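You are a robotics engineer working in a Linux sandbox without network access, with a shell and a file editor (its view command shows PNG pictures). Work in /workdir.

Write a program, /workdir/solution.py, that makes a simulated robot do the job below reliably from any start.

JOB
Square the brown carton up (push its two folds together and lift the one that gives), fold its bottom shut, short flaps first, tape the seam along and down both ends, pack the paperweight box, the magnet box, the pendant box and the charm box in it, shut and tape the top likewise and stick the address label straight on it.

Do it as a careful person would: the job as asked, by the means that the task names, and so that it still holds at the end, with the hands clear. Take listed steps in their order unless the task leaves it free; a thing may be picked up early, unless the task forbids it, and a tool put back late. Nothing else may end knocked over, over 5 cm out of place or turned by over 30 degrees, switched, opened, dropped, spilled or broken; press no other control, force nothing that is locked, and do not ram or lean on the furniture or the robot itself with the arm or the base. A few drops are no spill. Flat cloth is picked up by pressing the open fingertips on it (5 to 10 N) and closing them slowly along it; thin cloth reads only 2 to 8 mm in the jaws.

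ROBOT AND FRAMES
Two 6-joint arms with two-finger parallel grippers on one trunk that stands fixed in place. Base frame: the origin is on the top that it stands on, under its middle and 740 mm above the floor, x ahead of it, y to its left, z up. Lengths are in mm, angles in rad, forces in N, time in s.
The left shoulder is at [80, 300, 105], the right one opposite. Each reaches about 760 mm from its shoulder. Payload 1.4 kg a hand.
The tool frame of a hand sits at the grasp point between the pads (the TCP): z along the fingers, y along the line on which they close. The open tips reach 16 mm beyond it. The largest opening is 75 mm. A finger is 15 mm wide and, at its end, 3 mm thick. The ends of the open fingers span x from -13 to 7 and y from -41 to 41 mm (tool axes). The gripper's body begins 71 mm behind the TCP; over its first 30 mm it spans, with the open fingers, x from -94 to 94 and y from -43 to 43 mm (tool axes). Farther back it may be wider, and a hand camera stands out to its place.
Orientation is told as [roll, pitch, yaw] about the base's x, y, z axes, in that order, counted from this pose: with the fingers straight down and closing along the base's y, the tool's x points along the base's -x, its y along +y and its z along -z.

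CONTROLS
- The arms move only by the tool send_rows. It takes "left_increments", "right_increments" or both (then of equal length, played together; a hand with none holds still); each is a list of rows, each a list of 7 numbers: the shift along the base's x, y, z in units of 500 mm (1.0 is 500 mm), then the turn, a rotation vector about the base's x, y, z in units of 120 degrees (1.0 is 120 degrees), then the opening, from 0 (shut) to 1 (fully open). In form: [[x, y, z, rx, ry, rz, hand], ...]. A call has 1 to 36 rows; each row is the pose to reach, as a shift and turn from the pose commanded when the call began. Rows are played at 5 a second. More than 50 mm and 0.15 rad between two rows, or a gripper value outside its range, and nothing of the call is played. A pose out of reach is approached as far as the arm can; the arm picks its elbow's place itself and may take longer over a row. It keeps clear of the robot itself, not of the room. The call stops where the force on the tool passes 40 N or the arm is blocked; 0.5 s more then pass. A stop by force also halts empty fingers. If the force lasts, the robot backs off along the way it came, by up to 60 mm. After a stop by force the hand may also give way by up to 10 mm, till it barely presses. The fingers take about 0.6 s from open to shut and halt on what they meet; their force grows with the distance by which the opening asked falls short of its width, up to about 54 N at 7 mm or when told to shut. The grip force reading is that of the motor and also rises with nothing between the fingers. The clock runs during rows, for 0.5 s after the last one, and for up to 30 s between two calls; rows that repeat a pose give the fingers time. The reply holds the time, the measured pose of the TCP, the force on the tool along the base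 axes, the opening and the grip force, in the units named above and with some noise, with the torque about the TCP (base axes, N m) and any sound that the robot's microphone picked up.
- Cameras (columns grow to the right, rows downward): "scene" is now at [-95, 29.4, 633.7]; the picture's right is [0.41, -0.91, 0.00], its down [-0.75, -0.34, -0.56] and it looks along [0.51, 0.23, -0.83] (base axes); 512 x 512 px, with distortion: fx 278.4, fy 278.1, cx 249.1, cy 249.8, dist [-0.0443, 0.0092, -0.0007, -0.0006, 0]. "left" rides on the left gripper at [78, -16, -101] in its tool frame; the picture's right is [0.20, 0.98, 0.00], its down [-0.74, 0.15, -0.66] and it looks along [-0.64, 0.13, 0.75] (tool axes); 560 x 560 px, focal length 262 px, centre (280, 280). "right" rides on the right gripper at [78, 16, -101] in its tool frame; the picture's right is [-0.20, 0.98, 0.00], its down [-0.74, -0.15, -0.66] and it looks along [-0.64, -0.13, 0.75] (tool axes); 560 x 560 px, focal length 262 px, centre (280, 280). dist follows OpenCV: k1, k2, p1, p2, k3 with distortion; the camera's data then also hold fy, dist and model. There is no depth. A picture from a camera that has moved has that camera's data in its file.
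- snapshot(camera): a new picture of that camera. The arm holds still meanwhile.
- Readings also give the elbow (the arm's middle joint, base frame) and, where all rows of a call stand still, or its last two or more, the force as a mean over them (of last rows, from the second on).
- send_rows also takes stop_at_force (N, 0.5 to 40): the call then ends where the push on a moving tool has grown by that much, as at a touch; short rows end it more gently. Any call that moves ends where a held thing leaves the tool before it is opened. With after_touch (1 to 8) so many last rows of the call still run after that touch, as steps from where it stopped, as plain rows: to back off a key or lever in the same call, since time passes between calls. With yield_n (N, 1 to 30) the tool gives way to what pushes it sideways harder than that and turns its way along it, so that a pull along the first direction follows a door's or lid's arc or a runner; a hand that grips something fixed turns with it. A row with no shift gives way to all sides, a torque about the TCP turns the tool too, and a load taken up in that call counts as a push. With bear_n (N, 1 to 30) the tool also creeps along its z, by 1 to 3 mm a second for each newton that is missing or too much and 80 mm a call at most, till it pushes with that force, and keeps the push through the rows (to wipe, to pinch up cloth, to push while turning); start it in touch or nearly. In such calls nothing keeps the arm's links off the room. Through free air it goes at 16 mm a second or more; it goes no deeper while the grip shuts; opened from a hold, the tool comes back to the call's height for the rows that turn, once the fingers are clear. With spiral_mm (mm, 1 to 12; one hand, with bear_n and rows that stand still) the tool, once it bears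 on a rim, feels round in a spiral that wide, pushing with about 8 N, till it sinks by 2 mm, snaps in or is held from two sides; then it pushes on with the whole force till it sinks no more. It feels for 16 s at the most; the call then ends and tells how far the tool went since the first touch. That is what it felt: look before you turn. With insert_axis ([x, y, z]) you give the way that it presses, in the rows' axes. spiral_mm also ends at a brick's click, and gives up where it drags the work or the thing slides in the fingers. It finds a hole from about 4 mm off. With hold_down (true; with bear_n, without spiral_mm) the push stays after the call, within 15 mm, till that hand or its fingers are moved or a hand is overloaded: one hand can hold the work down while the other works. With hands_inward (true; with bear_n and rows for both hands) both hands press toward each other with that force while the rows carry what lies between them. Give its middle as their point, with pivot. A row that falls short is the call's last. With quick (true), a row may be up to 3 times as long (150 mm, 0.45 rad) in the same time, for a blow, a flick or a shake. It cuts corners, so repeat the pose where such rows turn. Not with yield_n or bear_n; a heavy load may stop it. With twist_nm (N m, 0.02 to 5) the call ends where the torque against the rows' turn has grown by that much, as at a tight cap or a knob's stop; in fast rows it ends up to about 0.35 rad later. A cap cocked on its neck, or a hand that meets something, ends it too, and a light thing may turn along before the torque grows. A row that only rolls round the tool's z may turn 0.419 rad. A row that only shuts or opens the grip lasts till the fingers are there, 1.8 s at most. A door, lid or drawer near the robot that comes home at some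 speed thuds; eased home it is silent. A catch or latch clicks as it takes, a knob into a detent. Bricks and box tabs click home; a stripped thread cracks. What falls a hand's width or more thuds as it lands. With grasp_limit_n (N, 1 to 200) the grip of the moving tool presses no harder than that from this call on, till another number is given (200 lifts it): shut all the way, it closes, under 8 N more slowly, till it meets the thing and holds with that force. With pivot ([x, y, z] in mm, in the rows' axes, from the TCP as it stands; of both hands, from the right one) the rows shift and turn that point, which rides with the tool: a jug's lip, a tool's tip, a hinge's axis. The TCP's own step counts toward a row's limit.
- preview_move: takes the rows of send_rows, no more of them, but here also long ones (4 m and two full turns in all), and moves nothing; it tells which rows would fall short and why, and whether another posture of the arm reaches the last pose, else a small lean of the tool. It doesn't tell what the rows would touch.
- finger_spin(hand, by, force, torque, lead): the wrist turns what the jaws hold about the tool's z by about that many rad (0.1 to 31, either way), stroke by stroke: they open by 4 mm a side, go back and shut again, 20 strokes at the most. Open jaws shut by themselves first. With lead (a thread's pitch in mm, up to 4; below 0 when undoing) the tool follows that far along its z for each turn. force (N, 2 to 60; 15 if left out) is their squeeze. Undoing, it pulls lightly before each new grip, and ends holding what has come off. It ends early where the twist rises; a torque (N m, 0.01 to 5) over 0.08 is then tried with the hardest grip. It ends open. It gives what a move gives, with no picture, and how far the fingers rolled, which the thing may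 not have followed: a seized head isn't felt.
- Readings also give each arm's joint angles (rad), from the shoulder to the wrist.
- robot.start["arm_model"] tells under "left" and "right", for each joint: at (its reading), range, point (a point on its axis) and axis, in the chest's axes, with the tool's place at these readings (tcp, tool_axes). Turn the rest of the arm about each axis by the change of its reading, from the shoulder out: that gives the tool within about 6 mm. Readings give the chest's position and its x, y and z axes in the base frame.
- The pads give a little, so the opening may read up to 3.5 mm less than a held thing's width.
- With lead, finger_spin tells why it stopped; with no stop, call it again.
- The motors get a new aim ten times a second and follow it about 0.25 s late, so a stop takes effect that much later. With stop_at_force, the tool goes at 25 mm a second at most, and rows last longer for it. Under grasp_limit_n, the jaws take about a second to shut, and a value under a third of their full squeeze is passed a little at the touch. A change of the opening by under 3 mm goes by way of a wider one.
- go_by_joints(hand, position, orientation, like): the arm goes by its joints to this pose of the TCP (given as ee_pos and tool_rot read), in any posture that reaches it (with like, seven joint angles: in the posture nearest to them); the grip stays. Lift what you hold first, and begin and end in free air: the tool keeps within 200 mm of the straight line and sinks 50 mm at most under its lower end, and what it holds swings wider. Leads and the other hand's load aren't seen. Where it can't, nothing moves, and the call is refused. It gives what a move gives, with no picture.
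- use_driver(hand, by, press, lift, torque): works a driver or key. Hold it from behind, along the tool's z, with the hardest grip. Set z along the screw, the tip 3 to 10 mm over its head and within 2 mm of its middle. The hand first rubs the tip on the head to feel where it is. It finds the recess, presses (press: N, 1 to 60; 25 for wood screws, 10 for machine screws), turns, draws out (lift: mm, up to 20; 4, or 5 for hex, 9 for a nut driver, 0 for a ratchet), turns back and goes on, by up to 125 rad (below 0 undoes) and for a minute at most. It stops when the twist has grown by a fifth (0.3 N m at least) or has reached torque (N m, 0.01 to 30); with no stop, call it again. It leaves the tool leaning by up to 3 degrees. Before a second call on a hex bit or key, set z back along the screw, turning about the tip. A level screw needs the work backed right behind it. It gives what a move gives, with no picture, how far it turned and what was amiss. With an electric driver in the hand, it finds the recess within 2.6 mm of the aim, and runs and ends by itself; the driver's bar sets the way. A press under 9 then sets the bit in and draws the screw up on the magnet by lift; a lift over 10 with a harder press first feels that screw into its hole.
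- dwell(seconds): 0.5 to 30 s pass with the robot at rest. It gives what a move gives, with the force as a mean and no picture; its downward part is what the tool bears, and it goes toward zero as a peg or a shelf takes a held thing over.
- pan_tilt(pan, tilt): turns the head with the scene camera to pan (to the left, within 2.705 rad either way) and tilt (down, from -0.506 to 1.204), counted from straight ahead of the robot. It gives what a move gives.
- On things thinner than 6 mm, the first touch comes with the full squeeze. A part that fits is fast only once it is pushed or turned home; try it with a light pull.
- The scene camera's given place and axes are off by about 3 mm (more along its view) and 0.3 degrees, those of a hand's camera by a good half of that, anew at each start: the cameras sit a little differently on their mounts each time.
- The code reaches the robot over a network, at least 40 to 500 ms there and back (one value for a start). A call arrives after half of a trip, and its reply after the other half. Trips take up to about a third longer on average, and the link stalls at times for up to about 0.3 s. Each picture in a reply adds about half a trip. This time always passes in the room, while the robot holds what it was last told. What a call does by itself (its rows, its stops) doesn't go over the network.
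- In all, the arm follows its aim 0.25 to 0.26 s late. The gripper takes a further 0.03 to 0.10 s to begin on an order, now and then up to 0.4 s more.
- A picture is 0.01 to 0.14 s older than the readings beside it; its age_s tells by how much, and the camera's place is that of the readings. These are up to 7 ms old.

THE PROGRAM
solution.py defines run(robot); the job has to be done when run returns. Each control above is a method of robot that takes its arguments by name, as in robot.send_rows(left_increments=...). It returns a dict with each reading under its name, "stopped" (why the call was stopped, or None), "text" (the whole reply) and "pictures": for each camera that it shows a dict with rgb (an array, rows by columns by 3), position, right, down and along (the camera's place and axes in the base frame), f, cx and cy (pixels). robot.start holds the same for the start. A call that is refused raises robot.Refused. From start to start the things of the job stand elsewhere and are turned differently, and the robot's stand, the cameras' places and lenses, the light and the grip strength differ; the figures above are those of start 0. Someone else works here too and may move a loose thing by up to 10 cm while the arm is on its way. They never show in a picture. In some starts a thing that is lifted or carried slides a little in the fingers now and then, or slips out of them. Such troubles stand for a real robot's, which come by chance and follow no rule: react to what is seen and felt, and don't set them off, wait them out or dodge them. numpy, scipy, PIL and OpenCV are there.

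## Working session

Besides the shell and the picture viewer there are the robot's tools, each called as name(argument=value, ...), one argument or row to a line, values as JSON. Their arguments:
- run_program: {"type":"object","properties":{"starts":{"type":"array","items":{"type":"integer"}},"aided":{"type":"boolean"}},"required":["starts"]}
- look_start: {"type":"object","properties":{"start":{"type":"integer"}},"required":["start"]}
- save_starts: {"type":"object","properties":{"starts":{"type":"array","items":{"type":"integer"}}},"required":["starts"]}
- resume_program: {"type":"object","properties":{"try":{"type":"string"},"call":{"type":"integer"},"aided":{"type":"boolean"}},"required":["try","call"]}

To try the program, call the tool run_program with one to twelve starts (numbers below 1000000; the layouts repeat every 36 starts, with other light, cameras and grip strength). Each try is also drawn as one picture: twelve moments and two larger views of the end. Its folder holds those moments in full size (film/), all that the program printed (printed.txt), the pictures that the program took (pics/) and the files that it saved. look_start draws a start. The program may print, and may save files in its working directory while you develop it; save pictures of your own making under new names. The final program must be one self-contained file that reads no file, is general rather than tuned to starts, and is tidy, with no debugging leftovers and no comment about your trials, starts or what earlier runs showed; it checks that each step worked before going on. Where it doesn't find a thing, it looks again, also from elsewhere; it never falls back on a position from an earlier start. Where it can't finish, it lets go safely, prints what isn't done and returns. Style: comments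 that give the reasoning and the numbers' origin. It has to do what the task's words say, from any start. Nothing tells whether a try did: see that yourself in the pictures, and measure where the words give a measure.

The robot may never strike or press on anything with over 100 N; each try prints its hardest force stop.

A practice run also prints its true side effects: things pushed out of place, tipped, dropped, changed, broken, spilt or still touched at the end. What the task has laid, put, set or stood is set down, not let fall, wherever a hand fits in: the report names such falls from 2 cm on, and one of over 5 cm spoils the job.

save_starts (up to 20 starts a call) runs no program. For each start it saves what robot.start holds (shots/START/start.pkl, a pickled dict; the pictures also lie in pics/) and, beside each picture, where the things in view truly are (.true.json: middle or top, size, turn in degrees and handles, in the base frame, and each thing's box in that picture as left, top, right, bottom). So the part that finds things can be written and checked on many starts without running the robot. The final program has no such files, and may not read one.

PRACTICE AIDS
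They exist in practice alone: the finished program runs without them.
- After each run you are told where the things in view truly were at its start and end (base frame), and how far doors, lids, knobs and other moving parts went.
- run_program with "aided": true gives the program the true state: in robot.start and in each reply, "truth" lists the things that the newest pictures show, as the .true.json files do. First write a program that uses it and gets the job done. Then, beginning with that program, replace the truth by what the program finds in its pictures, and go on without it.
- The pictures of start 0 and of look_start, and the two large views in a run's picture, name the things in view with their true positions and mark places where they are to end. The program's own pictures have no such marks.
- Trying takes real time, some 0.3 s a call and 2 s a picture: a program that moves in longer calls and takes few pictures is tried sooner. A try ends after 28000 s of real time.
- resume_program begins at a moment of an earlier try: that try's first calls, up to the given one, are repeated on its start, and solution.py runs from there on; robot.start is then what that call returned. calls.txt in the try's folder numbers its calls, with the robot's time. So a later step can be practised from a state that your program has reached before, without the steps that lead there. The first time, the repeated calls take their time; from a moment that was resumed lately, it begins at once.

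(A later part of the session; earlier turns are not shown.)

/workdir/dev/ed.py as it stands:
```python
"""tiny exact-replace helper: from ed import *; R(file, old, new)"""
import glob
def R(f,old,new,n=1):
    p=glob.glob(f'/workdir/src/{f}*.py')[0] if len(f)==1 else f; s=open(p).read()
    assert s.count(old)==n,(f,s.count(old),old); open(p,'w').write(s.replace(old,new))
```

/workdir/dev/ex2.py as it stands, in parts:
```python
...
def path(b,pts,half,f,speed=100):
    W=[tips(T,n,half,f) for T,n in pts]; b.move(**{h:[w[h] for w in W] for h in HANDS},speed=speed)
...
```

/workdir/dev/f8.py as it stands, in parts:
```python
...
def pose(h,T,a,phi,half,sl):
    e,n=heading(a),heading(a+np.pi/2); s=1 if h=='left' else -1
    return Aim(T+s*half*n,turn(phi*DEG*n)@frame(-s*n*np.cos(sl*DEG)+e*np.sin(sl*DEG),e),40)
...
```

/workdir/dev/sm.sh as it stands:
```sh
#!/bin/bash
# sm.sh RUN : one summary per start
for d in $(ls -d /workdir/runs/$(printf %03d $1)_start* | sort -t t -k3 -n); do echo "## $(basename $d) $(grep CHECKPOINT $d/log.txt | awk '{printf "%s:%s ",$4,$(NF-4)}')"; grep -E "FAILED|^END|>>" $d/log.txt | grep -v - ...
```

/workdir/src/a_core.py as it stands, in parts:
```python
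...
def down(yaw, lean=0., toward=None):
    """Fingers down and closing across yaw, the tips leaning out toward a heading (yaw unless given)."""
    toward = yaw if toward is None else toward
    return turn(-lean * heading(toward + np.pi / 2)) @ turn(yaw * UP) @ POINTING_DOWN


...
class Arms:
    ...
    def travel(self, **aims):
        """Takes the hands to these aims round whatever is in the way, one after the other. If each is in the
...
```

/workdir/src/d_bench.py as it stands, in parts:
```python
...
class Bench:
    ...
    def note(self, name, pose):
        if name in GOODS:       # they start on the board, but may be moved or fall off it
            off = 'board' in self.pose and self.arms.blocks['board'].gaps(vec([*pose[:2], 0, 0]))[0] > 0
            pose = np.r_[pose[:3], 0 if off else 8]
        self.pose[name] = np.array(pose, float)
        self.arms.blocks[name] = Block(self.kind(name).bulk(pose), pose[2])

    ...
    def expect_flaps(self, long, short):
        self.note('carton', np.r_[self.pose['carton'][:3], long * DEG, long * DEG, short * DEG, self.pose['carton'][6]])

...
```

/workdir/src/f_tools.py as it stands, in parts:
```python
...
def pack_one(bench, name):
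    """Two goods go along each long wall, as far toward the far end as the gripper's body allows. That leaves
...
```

```bash
cd /workdir && python - <<'E'
import sys; sys.path.insert(0,'dev')
from ed import R
R('e',"""    def aim(hand, angle, force=0., off=0.):
        out = SIDE[hand] * n
""","""    def aim(hand, angle, force=0., off=0.):
        top, _, e, n = bench.box()
        out = SIDE[hand] * n
""")
R('e',"down(a), 50, -2 * UP)","down(a), 50, -2 * UP - 2.5 * n)")
R('e',"""        arms.travel(left=aim('left', 0, off=25))
""","""        bench.expect_flaps(0, 47, 87)
        bench.see('carton')         # it has given way a little
        arms.travel(left=aim('left', 0, off=25))
""")
R('e',"bench.expect_flaps(47, 87)","bench.expect_flaps(47, 47, 87)")
R('e',"bench.expect_flaps(0, 85)","bench.expect_flaps(0, 0, 85)")
R('f',"bench.expect_flaps(90, 90)","bench.expect_flaps(90, 90, 90)")
R('d',"""    def expect_flaps(self, long, short):
        self.note('carton', np.r_[self.pose['carton'][:3], long * DEG, long * DEG, short * DEG, self.pose['carton'][6]])""",
"""    def expect_flaps(self, *degrees):
        self.note('carton', np.r_[self.pose['carton'][:3], vec(*degrees) * DEG, self.pose['carton'][6]])""")
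R('f',"""    for name in GOODS:
        if name not in bench.packed:
            pack_one(bench, name)
""","""    for name in GOODS:
        if name not in bench.packed:
            pack_one(bench, name)
""")
E
python dev/plan.py 9 9 | grep -v tumble | head -1 | cut -c1-300; python -c "
print([s%36 for s in (1103,1140,1177,1214,1251,1288,1325,1362,1399,1437,1475,1479)])"; cp -r src src_108
```

```text
9 [7] roll_tape.r.fixed=5 [9] pack_one.r.limit=4 [12] roll_tape.r.fixed=5
[23, 24, 25, 26, 27, 28, 29, 30, 31, 33, 35, 3]
```

run_program(
  starts=[1103,1140,1177,1214,1251,1288,1325,1362,1399,1437,1475,1479],
  aided=true,
)

```text
start 1103: the program ran to its end; ended at 879 s after 563 calls; force stops 0; side effects: none; picture: runs/108_start1103/film.png
truly, at the start (base frame, mm): paperweight box middle [274.0, 2.0, 28.0], turned -170.0 degrees; brown carton inside top [305.0, 196.0, 74.0], turned 76.0 degrees; magnet box middle [174.0, -11.0, 28.0], turned -178.0 degrees; pendant box middle [286.0, -97.0, 28.0], turned -175.0 degrees; charm box middle [187.0, -110.0, 28.0], turned -167.0 degrees; address label middle [306.0, 704.0, 75.0], turned 101.0 degrees; brown carton back bottom flap middle [378.0, 323.0, 11.0], turned to 0.0 degrees (shut 90.0, open 0.0); brown carton back wall middle [294.0, 343.0, 11.0], turned to 178.0 degrees (shut 90.0, open 0.0); brown carton front bottom flap middle [346.0, 187.0, 2.0], turned to 0.0 degrees (shut 90.0, open 0.0); brown carton left bottom flap middle [335.0, 158.0, 8.0], turned to 0.0 degrees (shut 90.0, open 0.0); brown carton left wall middle [255.0, 178.0, 8.0], turned to 2.0 degrees (shut 90.0, open 0.0); brown carton back top flap middle [210.0, 363.0, 11.0], turned to 0.0 degrees (shut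 90.0, open 0.0); brown carton front top flap middle [178.0, 227.0, 2.0], turned to 0.0 degrees (shut 90.0, open 0.0); brown carton left top flap middle [174.0, 197.0, 8.0], turned to 0.0 degrees (shut 90.0, open 0.0); goods board middle [230.0, -54.0, 4.0], turned -173.0 degrees; red tape gun middle [169.0, 523.0, 29.0], turned -180.0 degrees
truly, at the end (base frame, mm): brown carton middle [311.0, 114.0, 52.0], turned -168.0 degrees; address label middle [288.0, 187.0, 105.0], turned -77.0 degrees; brown carton back top flap middle [282.0, 218.0, 103.0], turned to 90.0 degrees (shut 90.0, open 0.0); brown carton back wall middle [274.0, 253.0, 52.0], turned to 92.8 degrees (shut 90.0, open 0.0); brown carton right top flap middle [228.0, 170.0, 98.0], turned to 91.2 degrees (shut 90.0, open 0.0); brown carton front top flap middle [304.0, 149.0, 103.0], turned to 90.3 degrees (shut 90.0, open 0.0); red tape gun middle [162.0, 530.0, 29.0], turned -179.0 degrees; brown carton right wall middle [193.0, 161.0, 52.0], turned to 87.2 degrees (shut 90.0, open 0.0); label feeder middle [281.0, 699.0, 38.0], turned 101.0 degrees; goods board middle [238.0, -60.0, 4.0], turned -173.0 degrees
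truly, parts that move: brown carton back bottom flap turns from 90 (shut) to 0 (open) degrees: 0 at the start, -0.4 to 90.3 on the way, 90 at the end; brown carton back wall turns from 90 (shut) to 0 (open) degrees: 178 at the start, 45 to 178 on the way, 92.8 at the end; brown carton front bottom flap turns from 90 (shut) to 0 (open) degrees: 0 at the start, 0 to 90.4 on the way, 90.1 at the end; brown carton left bottom flap turns from 90 (shut) to 0 (open) degrees: 0 at the start, 0 to 172 on the way, 89.7 at the end; brown carton left wall turns from 90 (shut) to 0 (open) degrees: 2 at the start, 2 to 135 on the way, 87.2 at the end; brown carton back top flap turns from 90 (shut) to 0 (open) degrees: 0 at the start, -0.7 to 90.3 on the way, 90 at the end; brown carton front top flap turns from 90 (shut) to 0 (open) degrees: 0 at the start, -0.2 to 90.4 on the way, 90.3 at the end; brown carton left top flap turns from 90 (shut) to 0 (open) degrees: 0 at the start, -1.6 to 126.1 on the way, 90 at the end

start 1140: the program ran to its end; ended at 971 s after 582 calls; force stops 0; side effects: none; picture: runs/108_start1140/film.png
truly, at the start (base frame, mm): paperweight box middle [266.0, -74.0, 28.0], turned -164.0 degrees; brown carton inside top [271.0, 214.0, 74.0], turned 102.0 degrees; magnet box middle [169.0, -96.0, 28.0], turned -172.0 degrees; pendant box middle [288.0, -172.0, 28.0], turned -169.0 degrees; charm box middle [191.0, -194.0, 28.0], turned -161.0 degrees; address label middle [302.0, 705.0, 75.0], turned 84.0 degrees; brown carton front bottom flap middle [312.0, 223.0, 2.0], turned to 0.0 degrees (shut 90.0, open 0.0); brown carton back bottom flap middle [282.0, 360.0, 11.0], turned to 0.0 degrees (shut 90.0, open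 0.0); brown carton left bottom flap middle [315.0, 193.0, 8.0], turned to 0.0 degrees (shut 90.0, open 0.0); brown carton left wall middle [234.0, 176.0, 8.0], turned to 2.0 degrees (shut 90.0, open 0.0); brown carton back wall middle [198.0, 342.0, 11.0], turned to 178.0 degrees (shut 90.0, open 0.0); goods board middle [229.0, -134.0, 4.0], turned -167.0 degrees; brown carton front top flap middle [143.0, 187.0, 2.0], turned to 0.0 degrees (shut 90.0, open 0.0); brown carton left top flap middle [154.0, 158.0, 8.0], turned to 0.0 degrees (shut 90.0, open 0.0); brown carton back top flap middle [114.0, 323.0, 11.0], turned to 0.0 degrees (shut 90.0, open 0.0); red tape gun middle [194.0, 521.0, 29.0], turned -168.0 degrees
truly, at the end (base frame, mm): brown carton middle [305.0, 33.0, 52.0], turned -170.0 degrees; address label middle [285.0, 105.0, 105.0], turned -80.0 degrees; red tape gun middle [184.0, 526.0, 29.0], turned -168.0 degrees; brown carton back wall middle [275.0, 174.0, 52.0], turned to 91.6 degrees (shut 90.0, open 0.0); brown carton back top flap middle [281.0, 139.0, 103.0], turned to 90.1 degrees (shut 90.0, open 0.0); label feeder middle [277.0, 708.0, 38.0], turned 84.0 degrees; brown carton right top flap middle [225.0, 92.0, 98.0], turned to 91.6 degrees (shut 90.0, open 0.0); brown carton front top flap middle [298.0, 68.0, 103.0], turned to 90.3 degrees (shut 90.0, open 0.0); goods board middle [231.0, -133.0, 4.0], turned -167.0 degrees; brown carton right wall middle [190.0, 85.0, 52.0], turned to 88.4 degrees (shut 90.0, open 0.0)
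truly, parts that move: brown carton front bottom flap turns from 90 (shut) to 0 (open) degrees: 0 at the start, -0.1 to 90.4 on the way, 90.1 at the end; brown carton back bottom flap turns from 90 (shut) to 0 (open) degrees: 0 at the start, -0.1 to 90.3 on the way, 90 at the end; brown carton left bottom flap turns from 90 (shut) to 0 (open) degrees: 0 at the start, 0 to 172 on the way, 89.7 at the end; brown carton left wall turns from 90 (shut) to 0 (open) degrees: 2 at the start, 2 to 135 on the way, 88.5 at the end; brown carton back wall turns from 90 (shut) to 0 (open) degrees: 178 at the start, 45 to 178 on the way, 91.6 at the end; brown carton front top flap turns from 90 (shut) to 0 (open) degrees: 0 at the start, -0.5 to 90.4 on the way, 90.3 at the end; brown carton left top flap turns from 90 (shut) to 0 (open) degrees: 0 at the start, -1.6 to 127.9 on the way, 90 at the end; brown carton back top flap turns from 90 (shut) to 0 (open) degrees: 0 at the start, -0.3 to 90.3 on the way, 90.1 at the end

start 1177: the program ran to its end; ended at 875 s after 566 calls; force stops 0; side effects: none; picture: runs/108_start1177/film.png
truly, at the start (base frame, mm): paperweight box middle [250.0, -59.0, 28.0], turned -169.0 degrees; brown carton inside top [264.0, 166.0, 74.0], turned 98.0 degrees; magnet box middle [150.0, -72.0, 28.0], turned -177.0 degrees; pendant box middle [263.0, -158.0, 28.0], turned -174.0 degrees; charm box middle [164.0, -171.0, 28.0], turned -166.0 degrees; address label middle [274.0, 691.0, 75.0], turned 99.0 degrees; brown carton back bottom flap middle [285.0, 311.0, 11.0], turned to 0.0 degrees (shut 90.0, open 0.0); brown carton front bottom flap middle [305.0, 172.0, 2.0], turned to 0.0 degrees (shut 90.0, open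 0.0); brown carton left bottom flap middle [306.0, 142.0, 8.0], turned to 0.0 degrees (shut 90.0, open 0.0); brown carton back wall middle [199.0, 298.0, 11.0], turned to 178.0 degrees (shut 90.0, open 0.0); brown carton left wall middle [224.0, 130.0, 8.0], turned to 2.0 degrees (shut 90.0, open 0.0); goods board middle [207.0, -115.0, 4.0], turned -172.0 degrees; brown carton back top flap middle [114.0, 285.0, 11.0], turned to 0.0 degrees (shut 90.0, open 0.0); brown carton front top flap middle [134.0, 147.0, 2.0], turned to 0.0 degrees (shut 90.0, open 0.0); red tape gun middle [189.0, 509.0, 29.0], turned -178.0 degrees; brown carton left top flap middle [143.0, 118.0, 8.0], turned to 0.0 degrees (shut 90.0, open 0.0)
truly, at the end (base frame, mm): brown carton middle [308.0, 61.0, 52.0], turned -167.0 degrees; address label middle [285.0, 133.0, 105.0], turned -76.0 degrees; red tape gun middle [189.0, 511.0, 29.0], turned -178.0 degrees; brown carton back top flap middle [277.0, 164.0, 103.0], turned to 90.1 degrees (shut 90.0, open 0.0); brown carton back wall middle [269.0, 199.0, 52.0], turned to 92.8 degrees (shut 90.0, open 0.0); brown carton right top flap middle [224.0, 116.0, 99.0], turned to 90.8 degrees (shut 90.0, open 0.0); brown carton front top flap middle [300.0, 96.0, 103.0], turned to 90.3 degrees (shut 90.0, open 0.0); label feeder middle [248.0, 688.0, 38.0], turned 99.0 degrees; brown carton right wall middle [189.0, 107.0, 52.0], turned to 87.2 degrees (shut 90.0, open 0.0); goods board middle [208.0, -112.0, 4.0], turned -173.0 degrees
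truly, parts that move: brown carton back bottom flap turns from 90 (shut) to 0 (open) degrees: 0 at the start, -0.4 to 90.4 on the way, 90 at the end; brown carton front bottom flap turns from 90 (shut) to 0 (open) degrees: 0 at the start, 0 to 90.4 on the way, 90 at the end; brown carton left bottom flap turns from 90 (shut) to 0 (open) degrees: 0 at the start, 0 to 172 on the way, 89.7 at the end; brown carton back wall turns from 90 (shut) to 0 (open) degrees: 178 at the start, 45 to 178 on the way, 92.8 at the end; brown carton left wall turns from 90 (shut) to 0 (open) degrees: 2 at the start, 2 to 135 on the way, 87.2 at the end; brown carton back top flap turns from 90 (shut) to 0 (open) degrees: 0 at the start, -0.8 to 90.3 on the way, 90.1 at the end; brown carton front top flap turns from 90 (shut) to 0 (open) degrees: 0 at the start, -0.1 to 90.4 on the way, 90.3 at the end; brown carton left top flap turns from 90 (shut) to 0 (open) degrees: 0 at the start, -1.5 to 127.1 on the way, 90 at the end

start 1214: the program ran to its end; ended at 868 s after 560 calls; force stops 0; side effects: none; picture: runs/108_start1214/film.png
truly, at the start (base frame, mm): paperweight box middle [297.0, -145.0, 28.0], turned 76.0 degrees; brown carton inside top [272.0, 210.0, 74.0], turned 90.0 degrees; magnet box middle [325.0, -49.0, 28.0], turned 68.0 degrees; pendant box middle [201.0, -117.0, 28.0], turned 71.0 degrees; charm box middle [229.0, -21.0, 28.0], turned 79.0 degrees; address label middle [258.0, 675.0, 75.0], turned 90.0 degrees; brown carton back bottom flap middle [313.0, 350.0, 11.0], turned to 0.0 degrees (shut 90.0, open 0.0); brown carton front bottom flap middle [313.0, 210.0, 2.0], turned to 0.0 degrees (shut 90.0, open 0.0); brown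 carton left bottom flap middle [309.0, 180.0, 8.0], turned to 0.0 degrees (shut 90.0, open 0.0); brown carton back wall middle [227.0, 350.0, 11.0], turned to 178.0 degrees (shut 90.0, open 0.0); brown carton left wall middle [227.0, 180.0, 8.0], turned to 2.0 degrees (shut 90.0, open 0.0); goods board middle [263.0, -83.0, 4.0], turned 73.0 degrees; brown carton back top flap middle [141.0, 350.0, 11.0], turned to 0.0 degrees (shut 90.0, open 0.0); brown carton front top flap middle [141.0, 210.0, 2.0], turned to 0.0 degrees (shut 90.0, open 0.0); brown carton left top flap middle [145.0, 180.0, 8.0], turned to 0.0 degrees (shut 90.0, open 0.0); red tape gun middle [192.0, 535.0, 29.0], turned 180.0 degrees
truly, at the end (base frame, mm): brown carton middle [315.0, 112.0, 52.0], turned -167.0 degrees; address label middle [290.0, 182.0, 105.0], turned -78.0 degrees; brown carton back top flap middle [285.0, 216.0, 103.0], turned to 90.1 degrees (shut 90.0, open 0.0); brown carton back wall middle [277.0, 250.0, 52.0], turned to 92.8 degrees (shut 90.0, open 0.0); red tape gun middle [195.0, 542.0, 29.0], turned 180.0 degrees; brown carton right top flap middle [231.0, 168.0, 99.0], turned to 90.8 degrees (shut 90.0, open 0.0); brown carton front top flap middle [307.0, 147.0, 103.0], turned to 90.3 degrees (shut 90.0, open 0.0); brown carton right wall middle [197.0, 159.0, 52.0], turned to 87.2 degrees (shut 90.0, open 0.0); label feeder middle [232.0, 675.0, 38.0], turned 90.0 degrees; goods board middle [264.0, -85.0, 4.0], turned 73.0 degrees
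truly, parts that move: brown carton back bottom flap turns from 90 (shut) to 0 (open) degrees: 0 at the start, -0.5 to 90.3 on the way, 90 at the end; brown carton front bottom flap turns from 90 (shut) to 0 (open) degrees: 0 at the start, -0.2 to 90.4 on the way, 90 at the end; brown carton left bottom flap turns from 90 (shut) to 0 (open) degrees: 0 at the start, 0 to 172 on the way, 89.8 at the end; brown carton back wall turns from 90 (shut) to 0 (open) degrees: 178 at the start, 45 to 178 on the way, 92.8 at the end; brown carton left wall turns from 90 (shut) to 0 (open) degrees: 2 at the start, 2 to 135 on the way, 87.2 at the end; brown carton back top flap turns from 90 (shut) to 0 (open) degrees: 0 at the start, -1.3 to 90.3 on the way, 90.1 at the end; brown carton front top flap turns from 90 (shut) to 0 (open) degrees: 0 at the start, -0.4 to 90.4 on the way, 90.3 at the end; brown carton left top flap turns from 90 (shut) to 0 (open) degrees: 0 at the start, -1.6 to 129.4 on the way, 90 at the end

start 1251: the program ran to its end; ended at 372 s after 269 calls; force stops 0; side effects: order goods was pushed out of place; picture: runs/108_start1251/film.png
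truly, at the start (base frame, mm): paperweight box middle [131.0, -116.0, 28.0], turned 1.0 degrees; brown carton inside top [248.0, 231.0, 74.0], turned 92.0 degrees; magnet box middle [231.0, -120.0, 28.0], turned -7.0 degrees; pendant box middle [134.0, -16.0, 28.0], turned -4.0 degrees; charm box middle [234.0, -20.0, 28.0], turned 4.0 degrees; address label middle [312.0, 691.0, 75.0], turned 94.0 degrees; brown carton front bottom flap middle [289.0, 233.0, 2.0], turned to 0.0 degrees (shut 90.0, open 0.0); brown carton back bottom flap middle [284.0, 373.0, 11.0], turned to 0.0 degrees (shut 90.0, open 0.0); brown carton left bottom flap middle [287.0, 202.0, 8.0], turned to 0.0 degrees (shut 90.0, open 0.0); brown carton back wall middle [198.0, 369.0, 11.0], turned to 178.0 degrees (shut 90.0, open 0.0); brown carton left wall middle [204.0, 199.0, 8.0], turned to 2.0 degrees (shut 90.0, open 0.0); brown carton front top flap middle [117.0, 226.0, 2.0], turned to 0.0 degrees (shut 90.0, open 0.0); brown carton left top flap middle [122.0, 196.0, 8.0], turned to 0.0 degrees (shut 90.0, open 0.0); brown carton back top flap middle [111.0, 366.0, 11.0], turned to 0.0 degrees (shut 90.0, open 0.0); goods board middle [182.0, -68.0, 4.0], turned -2.0 degrees; red tape gun middle [165.0, 537.0, 29.0], turned -179.0 degrees
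truly, at the end (base frame, mm): brown carton middle [314.0, -107.0, 122.0], turned 15.0 degrees; paperweight box middle [264.0, -340.0, 28.0], turned 0.0 degrees; brown carton inside top [296.0, -38.0, 166.0], turned 15.0 degrees; magnet box middle [364.0, -344.0, 28.0], turned -8.0 degrees; pendant box middle [269.0, -240.0, 28.0], turned -5.0 degrees; charm box middle [369.0, -245.0, 28.0], turned 3.0 degrees; address label middle [312.0, 691.0, 75.0], turned 94.0 degrees; goods board middle [316.0, -292.0, 4.0], turned -3.0 degrees; red tape gun middle [170.0, 597.0, 46.0], turned -175.0 degrees; brown carton front bottom flap middle [308.0, -83.0, 198.0], turned to 44.7 degrees (shut 90.0, open 0.0); label feeder middle [286.0, 689.0, 38.0], turned 94.0 degrees; brown carton front top flap middle [314.0, -107.0, 35.0], turned to 0.9 degrees (shut 90.0, open 0.0); brown carton left bottom flap middle [236.0, -56.0, 167.0], turned to 91.3 degrees (shut 90.0, open 0.0); brown carton left wall middle [201.0, -63.0, 122.0], turned to 87.2 degrees (shut 90.0, open 0.0); brown carton right bottom flap middle [363.0, -19.0, 168.0], turned to 89.8 degrees (shut 90.0, open 0.0); brown carton back wall middle [284.0, 33.0, 122.0], turned to 92.8 degrees (shut 90.0, open 0.0)
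truly, parts that move: brown carton front bottom flap turns from 90 (shut) to 0 (open) degrees: 0 at the start, 0 to 88.1 on the way, 44.7 at the end; brown carton back bottom flap turns from 90 (shut) to 0 (open) degrees: 0 at the start, -0.2 to 87.4 on the way, 44.3 at the end; brown carton left bottom flap turns from 90 (shut) to 0 (open) degrees: 0 at the start, 0 to 172 on the way, 91.3 at the end; brown carton back wall turns from 90 (shut) to 0 (open) degrees: 178 at the start, 45 to 178 on the way, 92.8 at the end; brown carton left wall turns from 90 (shut) to 0 (open) degrees: 2 at the start, 2 to 135 on the way, 87.2 at the end; brown carton front top flap turns from 90 (shut) to 0 (open) degrees: 0 at the start, 0 to 0.9 on the way, 0.9 at the end; brown carton left top flap turns from 90 (shut) to 0 (open) degrees: 0 at the start, 0 to 5.6 on the way, 1.3 at the end; brown carton back top flap turns from 90 (shut) to 0 (open) degrees: 0 at the start, 0 to 2.5 on the way, 0.9 at the end

start 1288: the program ran to its end; ended at 902 s after 575 calls; force stops 0; side effects: none; picture: runs/108_start1288/film.png
truly, at the start (base frame, mm): paperweight box middle [199.0, -18.0, 28.0], turned -87.0 degrees; brown carton inside top [235.0, 188.0, 74.0], turned 103.0 degrees; magnet box middle [199.0, -118.0, 28.0], turned -95.0 degrees; pendant box middle [299.0, -18.0, 28.0], turned -92.0 degrees; charm box middle [299.0, -118.0, 28.0], turned -84.0 degrees; address label middle [230.0, 631.0, 75.0], turned 58.0 degrees; brown carton back bottom flap middle [245.0, 334.0, 11.0], turned to 0.0 degrees (shut 90.0, open 0.0); brown carton front bottom flap middle [276.0, 198.0, 2.0], turned to 0.0 degrees (shut 90.0, open 0.0); brown carton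 left bottom flap middle [279.0, 167.0, 8.0], turned to 0.0 degrees (shut 90.0, open 0.0); brown carton back wall middle [161.0, 315.0, 11.0], turned to 178.0 degrees (shut 90.0, open 0.0); brown carton left wall middle [199.0, 149.0, 8.0], turned to 2.0 degrees (shut 90.0, open 0.0); goods board middle [249.0, -68.0, 4.0], turned -90.0 degrees; red tape gun middle [152.0, 472.0, 29.0], turned 177.0 degrees; brown carton back top flap middle [77.0, 295.0, 11.0], turned to 0.0 degrees (shut 90.0, open 0.0); brown carton front top flap middle [108.0, 159.0, 2.0], turned to 0.0 degrees (shut 90.0, open 0.0); brown carton left top flap middle [118.0, 131.0, 8.0], turned to 0.0 degrees (shut 90.0, open 0.0)
truly, at the end (base frame, mm): brown carton middle [301.0, 99.0, 52.0], turned -171.0 degrees; address label middle [284.0, 173.0, 105.0], turned -82.0 degrees; brown carton back top flap middle [278.0, 204.0, 103.0], turned to 90.0 degrees (shut 90.0, open 0.0); brown carton back wall middle [272.0, 240.0, 52.0], turned to 92.8 degrees (shut 90.0, open 0.0); red tape gun middle [143.0, 475.0, 29.0], turned 176.0 degrees; brown carton right top flap middle [221.0, 161.0, 99.0], turned to 90.9 degrees (shut 90.0, open 0.0); brown carton front top flap middle [295.0, 134.0, 103.0], turned to 90.3 degrees (shut 90.0, open 0.0); label feeder middle [208.0, 645.0, 38.0], turned 58.0 degrees; brown carton right wall middle [186.0, 154.0, 52.0], turned to 87.2 degrees (shut 90.0, open 0.0); goods board middle [254.0, -76.0, 4.0], turned -91.0 degrees
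truly, parts that move: brown carton back bottom flap turns from 90 (shut) to 0 (open) degrees: 0 at the start, 0 to 90.4 on the way, 90 at the end; brown carton front bottom flap turns from 90 (shut) to 0 (open) degrees: 0 at the start, -2.9 to 90.4 on the way, 90 at the end; brown carton left bottom flap turns from 90 (shut) to 0 (open) degrees: 0 at the start, 0 to 172 on the way, 89.7 at the end; brown carton back wall turns from 90 (shut) to 0 (open) degrees: 178 at the start, 45 to 178 on the way, 92.8 at the end; brown carton left wall turns from 90 (shut) to 0 (open) degrees: 2 at the start, 2 to 135 on the way, 87.3 at the end; brown carton back top flap turns from 90 (shut) to 0 (open) degrees: 0 at the start, -0.2 to 90.3 on the way, 90 at the end; brown carton front top flap turns from 90 (shut) to 0 (open) degrees: 0 at the start, -2.8 to 90.4 on the way, 90.3 at the end; brown carton left top flap turns from 90 (shut) to 0 (open) degrees: 0 at the start, -1.8 to 130.3 on the way, 90 at the end

start 1325: the program ran to its end; ended at 342 s after 211 calls; force stops 0; side effects: none; picture: runs/108_start1325/film.png
truly, at the start (base frame, mm): paperweight box middle [284.0, -597.0, 28.0], turned -136.0 degrees; brown carton inside top [322.0, -340.0, 74.0], turned 90.0 degrees; magnet box middle [209.0, -664.0, 28.0], turned -144.0 degrees; pendant box middle [351.0, -672.0, 28.0], turned -141.0 degrees; charm box middle [276.0, -739.0, 28.0], turned -133.0 degrees; address label middle [308.0, 125.0, 75.0], turned 90.0 degrees; brown carton front bottom flap middle [363.0, -340.0, 2.0], turned to 0.0 degrees (shut 90.0, open 0.0); brown carton left bottom flap middle [359.0, -370.0, 8.0], turned to 0.0 degrees (shut 90.0, open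 0.0); brown carton back bottom flap middle [363.0, -200.0, 11.0], turned to 0.0 degrees (shut 90.0, open 0.0); brown carton left wall middle [277.0, -370.0, 8.0], turned to 2.0 degrees (shut 90.0, open 0.0); brown carton back wall middle [277.0, -200.0, 11.0], turned to 178.0 degrees (shut 90.0, open 0.0); label feeder middle [282.0, 125.0, 38.0], turned 90.0 degrees; brown carton front top flap middle [191.0, -340.0, 2.0], turned to 0.0 degrees (shut 90.0, open 0.0); brown carton left top flap middle [195.0, -370.0, 8.0], turned to 0.0 degrees (shut 90.0, open 0.0); brown carton back top flap middle [191.0, -200.0, 11.0], turned to 0.0 degrees (shut 90.0, open 0.0); red tape gun middle [242.0, -15.0, 29.0], turned 180.0 degrees
truly, at the end (base frame, mm): paperweight box middle [284.0, -597.0, 28.0], turned -136.0 degrees; brown carton inside top [374.0, -215.0, 74.0], turned 93.0 degrees; pendant box middle [351.0, -672.0, 28.0], turned -141.0 degrees; charm box middle [276.0, -739.0, 28.0], turned -133.0 degrees; address label middle [308.0, 125.0, 75.0], turned 90.0 degrees; red tape gun middle [302.0, 322.0, 29.0], turned -160.0 degrees; brown carton left wall middle [331.0, -247.0, 8.0], turned to 2.0 degrees (shut 90.0, open 0.0); brown carton left top flap middle [249.0, -251.0, 8.0], turned to 0.0 degrees (shut 90.0, open 0.0); brown carton left bottom flap middle [414.0, -243.0, 8.0], turned to 0.3 degrees (shut 90.0, open 0.0); brown carton front top flap middle [244.0, -221.0, 2.0], turned to 0.0 degrees (shut 90.0, open 0.0); brown carton front bottom flap middle [416.0, -213.0, 2.0], turned to 0.1 degrees (shut 90.0, open 0.0); goods board middle [280.0, -668.0, 4.0], turned -139.0 degrees; label feeder middle [282.0, 125.0, 38.0], turned 90.0 degrees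; brown carton back wall middle [323.0, -77.0, 11.0], turned to 178.0 degrees (shut 90.0, open 0.0); brown carton back top flap middle [237.0, -82.0, 10.0], turned to 0.5 degrees (shut 90.0, open 0.0); brown carton back bottom flap middle [409.0, -73.0, 11.0], turned to 0.0 degrees (shut 90.0, open 0.0)
truly, parts that move: brown carton front bottom flap turns from 90 (shut) to 0 (open) degrees: 0 at the start, -0.1 to 0.1 on the way, 0.1 at the end; brown carton left bottom flap turns from 90 (shut) to 0 (open) degrees: 0 at the start, 0 to 0.5 on the way, 0.3 at the end; brown carton back bottom flap turns from 90 (shut) to 0 (open) degrees: 0 at the start, 0 to 0 on the way, 0 at the end; brown carton left wall turns from 90 (shut) to 0 (open) degrees: 2 at the start, 2 to 2 on the way, 2 at the end; brown carton back wall turns from 90 (shut) to 0 (open) degrees: 178 at the start, 178 to 178 on the way, 178 at the end; brown carton front top flap turns from 90 (shut) to 0 (open) degrees: 0 at the start, 0 to 0 on the way, 0 at the end; brown carton left top flap turns from 90 (shut) to 0 (open) degrees: 0 at the start, 0 to 0 on the way, 0 at the end; brown carton back top flap turns from 90 (shut) to 0 (open) degrees: 0 at the start, 0 to 0.6 on the way, 0.5 at the end

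start 1362: the program ran to its end; ended at 1040 s after 572 calls; force stops 0; side effects: none; picture: runs/108_start1362/film.png
truly, at the start (base frame, mm): paperweight box middle [220.0, 8.0, 28.0], turned -112.0 degrees; brown carton inside top [284.0, 191.0, 74.0], turned 74.0 degrees; magnet box middle [177.0, -82.0, 28.0], turned -120.0 degrees; pendant box middle [311.0, -35.0, 28.0], turned -117.0 degrees; charm box middle [268.0, -125.0, 28.0], turned -109.0 degrees; address label middle [197.0, 679.0, 75.0], turned 89.0 degrees; brown carton back bottom flap middle [362.0, 314.0, 11.0], turned to 0.0 degrees (shut 90.0, open 0.0); brown carton back wall middle [279.0, 338.0, 11.0], turned to 178.0 degrees (shut 90.0, open 0.0); brown carton front bottom flap middle [324.0, 180.0, 2.0], turned to 0.0 degrees (shut 90.0, open 0.0); brown carton left bottom flap middle [312.0, 152.0, 8.0], turned to 0.0 degrees (shut 90.0, open 0.0); brown carton left wall middle [233.0, 174.0, 8.0], turned to 2.0 degrees (shut 90.0, open 0.0); brown carton back top flap middle [196.0, 361.0, 11.0], turned to 0.0 degrees (shut 90.0, open 0.0); brown carton front top flap middle [158.0, 226.0, 2.0], turned to 0.0 degrees (shut 90.0, open 0.0); brown carton left top flap middle [154.0, 196.0, 8.0], turned to 0.0 degrees (shut 90.0, open 0.0); goods board middle [244.0, -59.0, 4.0], turned -115.0 degrees; red tape gun middle [209.0, 521.0, 29.0], turned 174.0 degrees
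truly, at the end (base frame, mm): brown carton middle [307.0, 144.0, 52.0], turned -171.0 degrees; address label middle [293.0, 220.0, 105.0], turned -83.0 degrees; brown carton back top flap middle [286.0, 250.0, 103.0], turned to 90.0 degrees (shut 90.0, open 0.0); brown carton back wall middle [280.0, 285.0, 52.0], turned to 91.5 degrees (shut 90.0, open 0.0); brown carton right top flap middle [228.0, 205.0, 98.0], turned to 92.0 degrees (shut 90.0, open 0.0); brown carton front top flap middle [301.0, 179.0, 103.0], turned to 90.3 degrees (shut 90.0, open 0.0); red tape gun middle [211.0, 526.0, 29.0], turned 174.0 degrees; brown carton right wall middle [193.0, 198.0, 52.0], turned to 88.5 degrees (shut 90.0, open 0.0); label feeder middle [172.0, 680.0, 38.0], turned 90.0 degrees; goods board middle [246.0, -60.0, 4.0], turned -115.0 degrees
truly, parts that move: brown carton back bottom flap turns from 90 (shut) to 0 (open) degrees: 0 at the start, -0.6 to 90.4 on the way, 90 at the end; brown carton back wall turns from 90 (shut) to 0 (open) degrees: 178 at the start, 45 to 178 on the way, 91.5 at the end; brown carton front bottom flap turns from 90 (shut) to 0 (open) degrees: 0 at the start, 0 to 90.4 on the way, 90 at the end; brown carton left bottom flap turns from 90 (shut) to 0 (open) degrees: 0 at the start, 0 to 172 on the way, 89.7 at the end; brown carton left wall turns from 90 (shut) to 0 (open) degrees: 2 at the start, 2 to 135 on the way, 88.5 at the end; brown carton back top flap turns from 90 (shut) to 0 (open) degrees: 0 at the start, -1.6 to 90.3 on the way, 90 at the end; brown carton front top flap turns from 90 (shut) to 0 (open) degrees: 0 at the start, -0.4 to 90.4 on the way, 90.3 at the end; brown carton left top flap turns from 90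 (shut) to 0 (open) degrees: 0 at the start, -1.5 to 127.5 on the way, 90 at the end

start 1399: the program ran to its end; ended at 884 s after 559 calls; force stops 0; side effects: none; picture: runs/108_start1399/film.png
truly, at the start (base frame, mm): paperweight box middle [190.0, -106.0, 28.0], turned -50.0 degrees; brown carton inside top [241.0, 210.0, 74.0], turned 91.0 degrees; magnet box middle [250.0, -186.0, 28.0], turned -58.0 degrees; pendant box middle [270.0, -46.0, 28.0], turned -55.0 degrees; charm box middle [330.0, -126.0, 28.0], turned -47.0 degrees; address label middle [219.0, 705.0, 75.0], turned 93.0 degrees; brown carton back bottom flap middle [280.0, 351.0, 11.0], turned to 0.0 degrees (shut 90.0, open 0.0); brown carton front bottom flap middle [283.0, 211.0, 2.0], turned to 0.0 degrees (shut 90.0, open 0.0); brown carton left bottom flap middle [280.0, 181.0, 8.0], turned to 0.0 degrees (shut 90.0, open 0.0); brown carton back wall middle [194.0, 349.0, 11.0], turned to 178.0 degrees (shut 90.0, open 0.0); brown carton left wall middle [197.0, 179.0, 8.0], turned to 2.0 degrees (shut 90.0, open 0.0); goods board middle [260.0, -116.0, 4.0], turned -53.0 degrees; brown carton back top flap middle [108.0, 348.0, 11.0], turned to 0.0 degrees (shut 90.0, open 0.0); brown carton front top flap middle [110.0, 208.0, 2.0], turned to 0.0 degrees (shut 90.0, open 0.0); brown carton left top flap middle [115.0, 178.0, 8.0], turned to 0.0 degrees (shut 90.0, open 0.0); red tape gun middle [191.0, 519.0, 29.0], turned -177.0 degrees
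truly, at the end (base frame, mm): brown carton middle [313.0, 82.0, 52.0], turned -168.0 degrees; address label middle [292.0, 157.0, 105.0], turned -80.0 degrees; brown carton back top flap middle [285.0, 186.0, 103.0], turned to 90.1 degrees (shut 90.0, open 0.0); brown carton back wall middle [278.0, 221.0, 52.0], turned to 92.8 degrees (shut 90.0, open 0.0); red tape gun middle [187.0, 519.0, 29.0], turned -177.0 degrees; brown carton right top flap middle [231.0, 139.0, 99.0], turned to 91.1 degrees (shut 90.0, open 0.0); brown carton front top flap middle [306.0, 117.0, 103.0], turned to 90.3 degrees (shut 90.0, open 0.0); brown carton right wall middle [196.0, 131.0, 52.0], turned to 87.2 degrees (shut 90.0, open 0.0); label feeder middle [193.0, 704.0, 38.0], turned 93.0 degrees; goods board middle [264.0, -115.0, 4.0], turned -54.0 degrees
truly, parts that move: brown carton back bottom flap turns from 90 (shut) to 0 (open) degrees: 0 at the start, 0 to 90.3 on the way, 90 at the end; brown carton front bottom flap turns from 90 (shut) to 0 (open) degrees: 0 at the start, -0.1 to 90.4 on the way, 90.1 at the end; brown carton left bottom flap turns from 90 (shut) to 0 (open) degrees: 0 at the start, 0 to 171.4 on the way, 89.7 at the end; brown carton back wall turns from 90 (shut) to 0 (open) degrees: 178 at the start, 45 to 178 on the way, 92.8 at the end; brown carton left wall turns from 90 (shut) to 0 (open) degrees: 2 at the start, 2 to 135 on the way, 87.2 at the end; brown carton back top flap turns from 90 (shut) to 0 (open) degrees: 0 at the start, -0.4 to 90.3 on the way, 90.1 at the end; brown carton front top flap turns from 90 (shut) to 0 (open) degrees: 0 at the start, -1.7 to 90.4 on the way, 90.3 at the end; brown carton left top flap turns from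 90 (shut) to 0 (open) degrees: 0 at the start, -1.5 to 130.3 on the way, 90 at the end

start 1437: the program ran to its end; ended at 964 s after 561 calls; force stops 0; side effects: none; picture: runs/108_start1437/film.png
truly, at the start (base frame, mm): paperweight box middle [256.0, -19.0, 28.0], turned -154.0 degrees; brown carton inside top [242.0, 202.0, 74.0], turned 92.0 degrees; magnet box middle [164.0, -58.0, 28.0], turned -162.0 degrees; pendant box middle [295.0, -111.0, 28.0], turned -159.0 degrees; charm box middle [203.0, -150.0, 28.0], turned -151.0 degrees; address label middle [209.0, 712.0, 75.0], turned 109.0 degrees; brown carton back bottom flap middle [280.0, 343.0, 11.0], turned to 0.0 degrees (shut 90.0, open 0.0); brown carton front bottom flap middle [284.0, 203.0, 2.0], turned to 0.0 degrees (shut 90.0, open 0.0); brown carton left bottom flap middle [281.0, 173.0, 8.0], turned to 0.0 degrees (shut 90.0, open 0.0); brown carton back wall middle [194.0, 341.0, 11.0], turned to 178.0 degrees (shut 90.0, open 0.0); brown carton left wall middle [198.0, 171.0, 8.0], turned to 2.0 degrees (shut 90.0, open 0.0); goods board middle [229.0, -85.0, 4.0], turned -157.0 degrees; brown carton back top flap middle [107.0, 338.0, 11.0], turned to 0.0 degrees (shut 90.0, open 0.0); brown carton front top flap middle [111.0, 198.0, 2.0], turned to 0.0 degrees (shut 90.0, open 0.0); brown carton left top flap middle [116.0, 168.0, 8.0], turned to 0.0 degrees (shut 90.0, open 0.0); red tape gun middle [188.0, 516.0, 29.0], turned 171.0 degrees
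truly, at the end (base frame, mm): brown carton middle [308.0, 101.0, 52.0], turned -170.0 degrees; address label middle [286.0, 171.0, 105.0], turned -78.0 degrees; brown carton back top flap middle [286.0, 206.0, 103.0], turned to 90.1 degrees (shut 90.0, open 0.0); brown carton back wall middle [279.0, 241.0, 52.0], turned to 91.5 degrees (shut 90.0, open 0.0); red tape gun middle [178.0, 523.0, 29.0], turned 171.0 degrees; brown carton right top flap middle [228.0, 160.0, 98.0], turned to 91.1 degrees (shut 90.0, open 0.0); brown carton front top flap middle [302.0, 136.0, 103.0], turned to 90.3 degrees (shut 90.0, open 0.0); brown carton right wall middle [193.0, 153.0, 52.0], turned to 88.5 degrees (shut 90.0, open 0.0); label feeder middle [185.0, 704.0, 38.0], turned 109.0 degrees; goods board middle [238.0, -90.0, 4.0], turned -156.0 degrees
truly, parts that move: brown carton back bottom flap turns from 90 (shut) to 0 (open) degrees: 0 at the start, -0.6 to 90.3 on the way, 90 at the end; brown carton front bottom flap turns from 90 (shut) to 0 (open) degrees: 0 at the start, 0 to 90.4 on the way, 90.1 at the end; brown carton left bottom flap turns from 90 (shut) to 0 (open) degrees: 0 at the start, 0 to 172 on the way, 89.7 at the end; brown carton back wall turns from 90 (shut) to 0 (open) degrees: 178 at the start, 45 to 178 on the way, 91.5 at the end; brown carton left wall turns from 90 (shut) to 0 (open) degrees: 2 at the start, 2 to 135 on the way, 88.5 at the end; brown carton back top flap turns from 90 (shut) to 0 (open) degrees: 0 at the start, 0 to 90.2 on the way, 90.1 at the end; brown carton front top flap turns from 90 (shut) to 0 (open) degrees: 0 at the start, -0.3 to 90.4 on the way, 90.3 at the end; brown carton left top flap turns from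 90 (shut) to 0 (open) degrees: 0 at the start, -1.5 to 129.6 on the way, 90 at the end

start 1475: the program ran to its end; ended at 1016 s after 560 calls; force stops 0; side effects: none; picture: runs/108_start1475/film.png
truly, at the start (base frame, mm): paperweight box middle [303.0, -63.0, 28.0], turned 149.0 degrees; brown carton inside top [304.0, 192.0, 74.0], turned 76.0 degrees; magnet box middle [220.0, -7.0, 28.0], turned 141.0 degrees; pendant box middle [247.0, -146.0, 28.0], turned 144.0 degrees; charm box middle [164.0, -90.0, 28.0], turned 152.0 degrees; address label middle [250.0, 705.0, 75.0], turned 101.0 degrees; brown carton back bottom flap middle [379.0, 317.0, 11.0], turned to 0.0 degrees (shut 90.0, open 0.0); brown carton back wall middle [295.0, 338.0, 11.0], turned to 178.0 degrees (shut 90.0, open 0.0); brown carton front bottom flap middle [344.0, 181.0, 2.0], turned to 0.0 degrees (shut 90.0, open 0.0); brown carton left bottom flap middle [333.0, 153.0, 8.0], turned to 0.0 degrees (shut 90.0, open 0.0); brown carton left wall middle [253.0, 174.0, 8.0], turned to 2.0 degrees (shut 90.0, open 0.0); brown carton back top flap middle [211.0, 360.0, 11.0], turned to 0.0 degrees (shut 90.0, open 0.0); brown carton front top flap middle [177.0, 224.0, 2.0], turned to 0.0 degrees (shut 90.0, open 0.0); brown carton left top flap middle [173.0, 194.0, 8.0], turned to 0.0 degrees (shut 90.0, open 0.0); goods board middle [234.0, -76.0, 4.0], turned 146.0 degrees; red tape gun middle [192.0, 520.0, 29.0], turned -175.0 degrees
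truly, at the end (base frame, mm): brown carton middle [308.0, 131.0, 52.0], turned -169.0 degrees; address label middle [287.0, 201.0, 105.0], turned -79.0 degrees; brown carton back top flap middle [281.0, 235.0, 103.0], turned to 90.1 degrees (shut 90.0, open 0.0); brown carton back wall middle [274.0, 270.0, 52.0], turned to 92.8 degrees (shut 90.0, open 0.0); red tape gun middle [193.0, 525.0, 29.0], turned -175.0 degrees; brown carton right top flap middle [226.0, 189.0, 98.0], turned to 92.0 degrees (shut 90.0, open 0.0); brown carton front top flap middle [301.0, 166.0, 103.0], turned to 90.3 degrees (shut 90.0, open 0.0); brown carton right wall middle [191.0, 181.0, 52.0], turned to 87.2 degrees (shut 90.0, open 0.0); label feeder middle [225.0, 700.0, 38.0], turned 101.0 degrees; goods board middle [230.0, -84.0, 4.0], turned 147.0 degrees
truly, parts that move: brown carton back bottom flap turns from 90 (shut) to 0 (open) degrees: 0 at the start, 0 to 90.4 on the way, 90 at the end; brown carton back wall turns from 90 (shut) to 0 (open) degrees: 178 at the start, 45 to 178 on the way, 92.8 at the end; brown carton front bottom flap turns from 90 (shut) to 0 (open) degrees: 0 at the start, -0.3 to 90.4 on the way, 90.1 at the end; brown carton left bottom flap turns from 90 (shut) to 0 (open) degrees: 0 at the start, 0 to 172 on the way, 89.7 at the end; brown carton left wall turns from 90 (shut) to 0 (open) degrees: 2 at the start, 2 to 135 on the way, 87.2 at the end; brown carton back top flap turns from 90 (shut) to 0 (open) degrees: 0 at the start, -1.1 to 90.4 on the way, 90.1 at the end; brown carton front top flap turns from 90 (shut) to 0 (open) degrees: 0 at the start, -2.9 to 90.3 on the way, 90.3 at the end; brown carton left top flap turns from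 90 (shut) to 0 (open) degrees: 0 at the start, -1.6 to 127.4 on the way, 90 at the end

start 1479: the program ran to its end; ended at 990 s after 619 calls; force stops 0; side effects: none; picture: runs/108_start1479/film.png
truly, at the start (base frame, mm): paperweight box middle [311.0, -450.0, 28.0], turned -171.0 degrees; brown carton inside top [233.0, -157.0, 74.0], turned -169.0 degrees; magnet box middle [212.0, -461.0, 28.0], turned -179.0 degrees; pendant box middle [322.0, -550.0, 28.0], turned -176.0 degrees; charm box middle [223.0, -561.0, 28.0], turned -168.0 degrees; address label middle [239.0, 286.0, 75.0], turned 65.0 degrees; goods board middle [267.0, -506.0, 4.0], turned -174.0 degrees; label feeder middle [216.0, 297.0, 38.0], turned 65.0 degrees; red tape gun middle [227.0, 92.0, 29.0], turned -177.0 degrees; brown carton back top flap middle [119.0, -311.0, 11.0], turned to 0.0 degrees (shut 90.0, open 0.0); brown carton front top flap middle [257.0, -285.0, 2.0], turned to 0.0 degrees (shut 90.0, open 0.0); brown carton left top flap middle [286.0, -276.0, 8.0], turned to 0.0 degrees (shut 90.0, open 0.0); brown carton back wall middle [104.0, -226.0, 11.0], turned to 178.0 degrees (shut 90.0, open 0.0); brown carton left bottom flap middle [256.0, -114.0, 8.0], turned to 0.0 degrees (shut 90.0, open 0.0)
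truly, at the end (base frame, mm): address label middle [310.0, -82.0, 105.0], turned -77.0 degrees; label feeder middle [216.0, 297.0, 38.0], turned 65.0 degrees; goods board middle [267.0, -506.0, 4.0], turned -174.0 degrees; brown carton front top flap middle [323.0, -120.0, 103.0], turned to 90.3 degrees (shut 90.0, open 0.0); brown carton right top flap middle [247.0, -100.0, 99.0], turned to 90.9 degrees (shut 90.0, open 0.0); brown carton right wall middle [212.0, -110.0, 52.0], turned to 87.5 degrees (shut 90.0, open 0.0); brown carton back top flap middle [300.0, -51.0, 103.0], turned to 90.1 degrees (shut 90.0, open 0.0); red tape gun middle [232.0, 92.0, 29.0], turned -176.0 degrees; brown carton back wall middle [291.0, -17.0, 52.0], turned to 92.5 degrees (shut 90.0, open 0.0)
truly, parts that move: brown carton back top flap turns from 90 (shut) to 0 (open) degrees: 0 at the start, -0.9 to 90.4 on the way, 90.1 at the end; brown carton front top flap turns from 90 (shut) to 0 (open) degrees: 0 at the start, 0 to 90.4 on the way, 90.3 at the end; brown carton left top flap turns from 90 (shut) to 0 (open) degrees: 0 at the start, -1.5 to 129.5 on the way, 90 at the end; brown carton back wall turns from 90 (shut) to 0 (open) degrees: 178 at the start, 45 to 178 on the way, 92.5 at the end; brown carton left bottom flap turns from 90 (shut) to 0 (open) degrees: 0 at the start, 0 to 171.8 on the way, 89.7 at the end; brown carton left wall turns from 90 (shut) to 0 (open) degrees: 2 at the start, 2 to 135 on the way, 87.5 at the end; brown carton front bottom flap turns from 90 (shut) to 0 (open) degrees: 0 at the start, -0.6 to 90.4 on the way, 90 at the end; brown carton back bottom flap turns from 90 (shut) to 0 (open) degrees: 0 at the start, -0.8 to 90.4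 on the way, 90 at the end
```

```bash
cd /workdir && W=200 dev/sm.sh 108 | grep -v "^END"
```

```text
## 108_start1103 1:77 2:101 3:117 4:137 5:151 6:167 7:187 8:254 9:271 10:373 11:389 12:415 13:485 14:533 
## 108_start1140 1:75 2:99 3:115 4:135 5:149 6:165 7:185 8:254 9:271 10:395 11:411 12:438 13:505 14:552 
FAILED pack:282 pack_one:262 pick_up:21 check:27 Trouble: a finger has landed on the pendant box
## 108_start1177 1:79 2:103 3:119 4:139 5:153 6:169 7:189 8:257 9:274 10:376 11:392 12:419 13:486 14:536 
## 108_start1214 1:74 2:100 3:116 4:136 5:150 6:166 7:187 8:255 9:272 10:373 11:389 12:415 13:482 14:530 
## 108_start1251 1:74 2:98 3:114 4:134 5:148 6:164 7:184 
  >> 198 stopped in row 3 (left hand): the held thing left the tool; the commanded pose is now the measured one
FAILED tape:226 roll_tape:124 hold_shut:106 travel:476 move:305 play:346 check:27 Trouble: a move ended early (stopped in row 3 (left hand): the held thing left the tool; the commanded pose is now the
FAILED tape:225 take_gun:46 pick_up:16 travel:467 route:423 command:269 Trouble: the left hand cannot reach [305. 601.  87.]
FAILED tape:225 take_gun:46 pick_up:12 travel:467 route:423 command:269 Trouble: the left hand cannot reach [330. 603. 112.]
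FAILED tape:225 take_gun:46 pick_up:12 travel:467 route:423 command:269 Trouble: the left hand cannot reach [329. 603. 112.]
FAILED tape:225 take_gun:46 pick_up:12 travel:467 route:423 command:269 Trouble: the left hand cannot reach [330. 603. 112.]
## 108_start1288 1:76 2:101 3:118 4:138 5:153 6:169 7:188 8:257 9:274 10:384 11:400 12:426 13:495 14:543 
## 108_start1325 1:72 2:96 3:112 
FAILED square_up:195 check:27 Trouble: the carton has not stayed open
FAILED square_up:193 raise_walls:171 check:27 Trouble: a finger has landed on something else
FAILED square_up:193 raise_walls:171 check:27 Trouble: a finger has landed on something else
FAILED square_up:193 raise_walls:171 check:27 Trouble: a finger has landed on something else
FAILED square_up:193 raise_walls:171 check:27 Trouble: a finger has landed on something else
## 108_start1362 1:75 2:99 3:115 4:135 5:151 6:167 7:198 8:265 9:282 10:383 11:399 12:426 13:493 14:542 
## 108_start1399 1:77 2:101 3:117 4:137 5:151 6:167 7:186 8:252 9:269 10:371 11:387 12:413 13:481 14:529 
## 108_start1437 1:75 2:99 3:115 4:135 5:150 6:166 7:187 8:255 9:272 10:374 11:390 12:417 13:483 14:531 
## 108_start1475 1:75 2:99 3:115 4:135 5:151 6:167 7:186 8:253 9:270 10:373 11:389 12:415 13:483 14:530 
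## 108_start1479 1:72 2:97 3:142 4:162 5:178 6:194 7:214 8:288 9:304 10:415 11:431 12:458 13:534 14:578 
  >> 238 stopped in row 9 (left hand): the arm was blocked; the commanded pose is now the measured one
  >> 244 stopped in row 5 (left hand): the arm was blocked; the commanded pose is now the measured one
  >> 482 stopped in row 4 (left hand): the arm was blocked; the commanded pose is now the measured one
  >> 488 stopped in row 5 (left hand): the arm was blocked; the commanded pose is now the measured one
```

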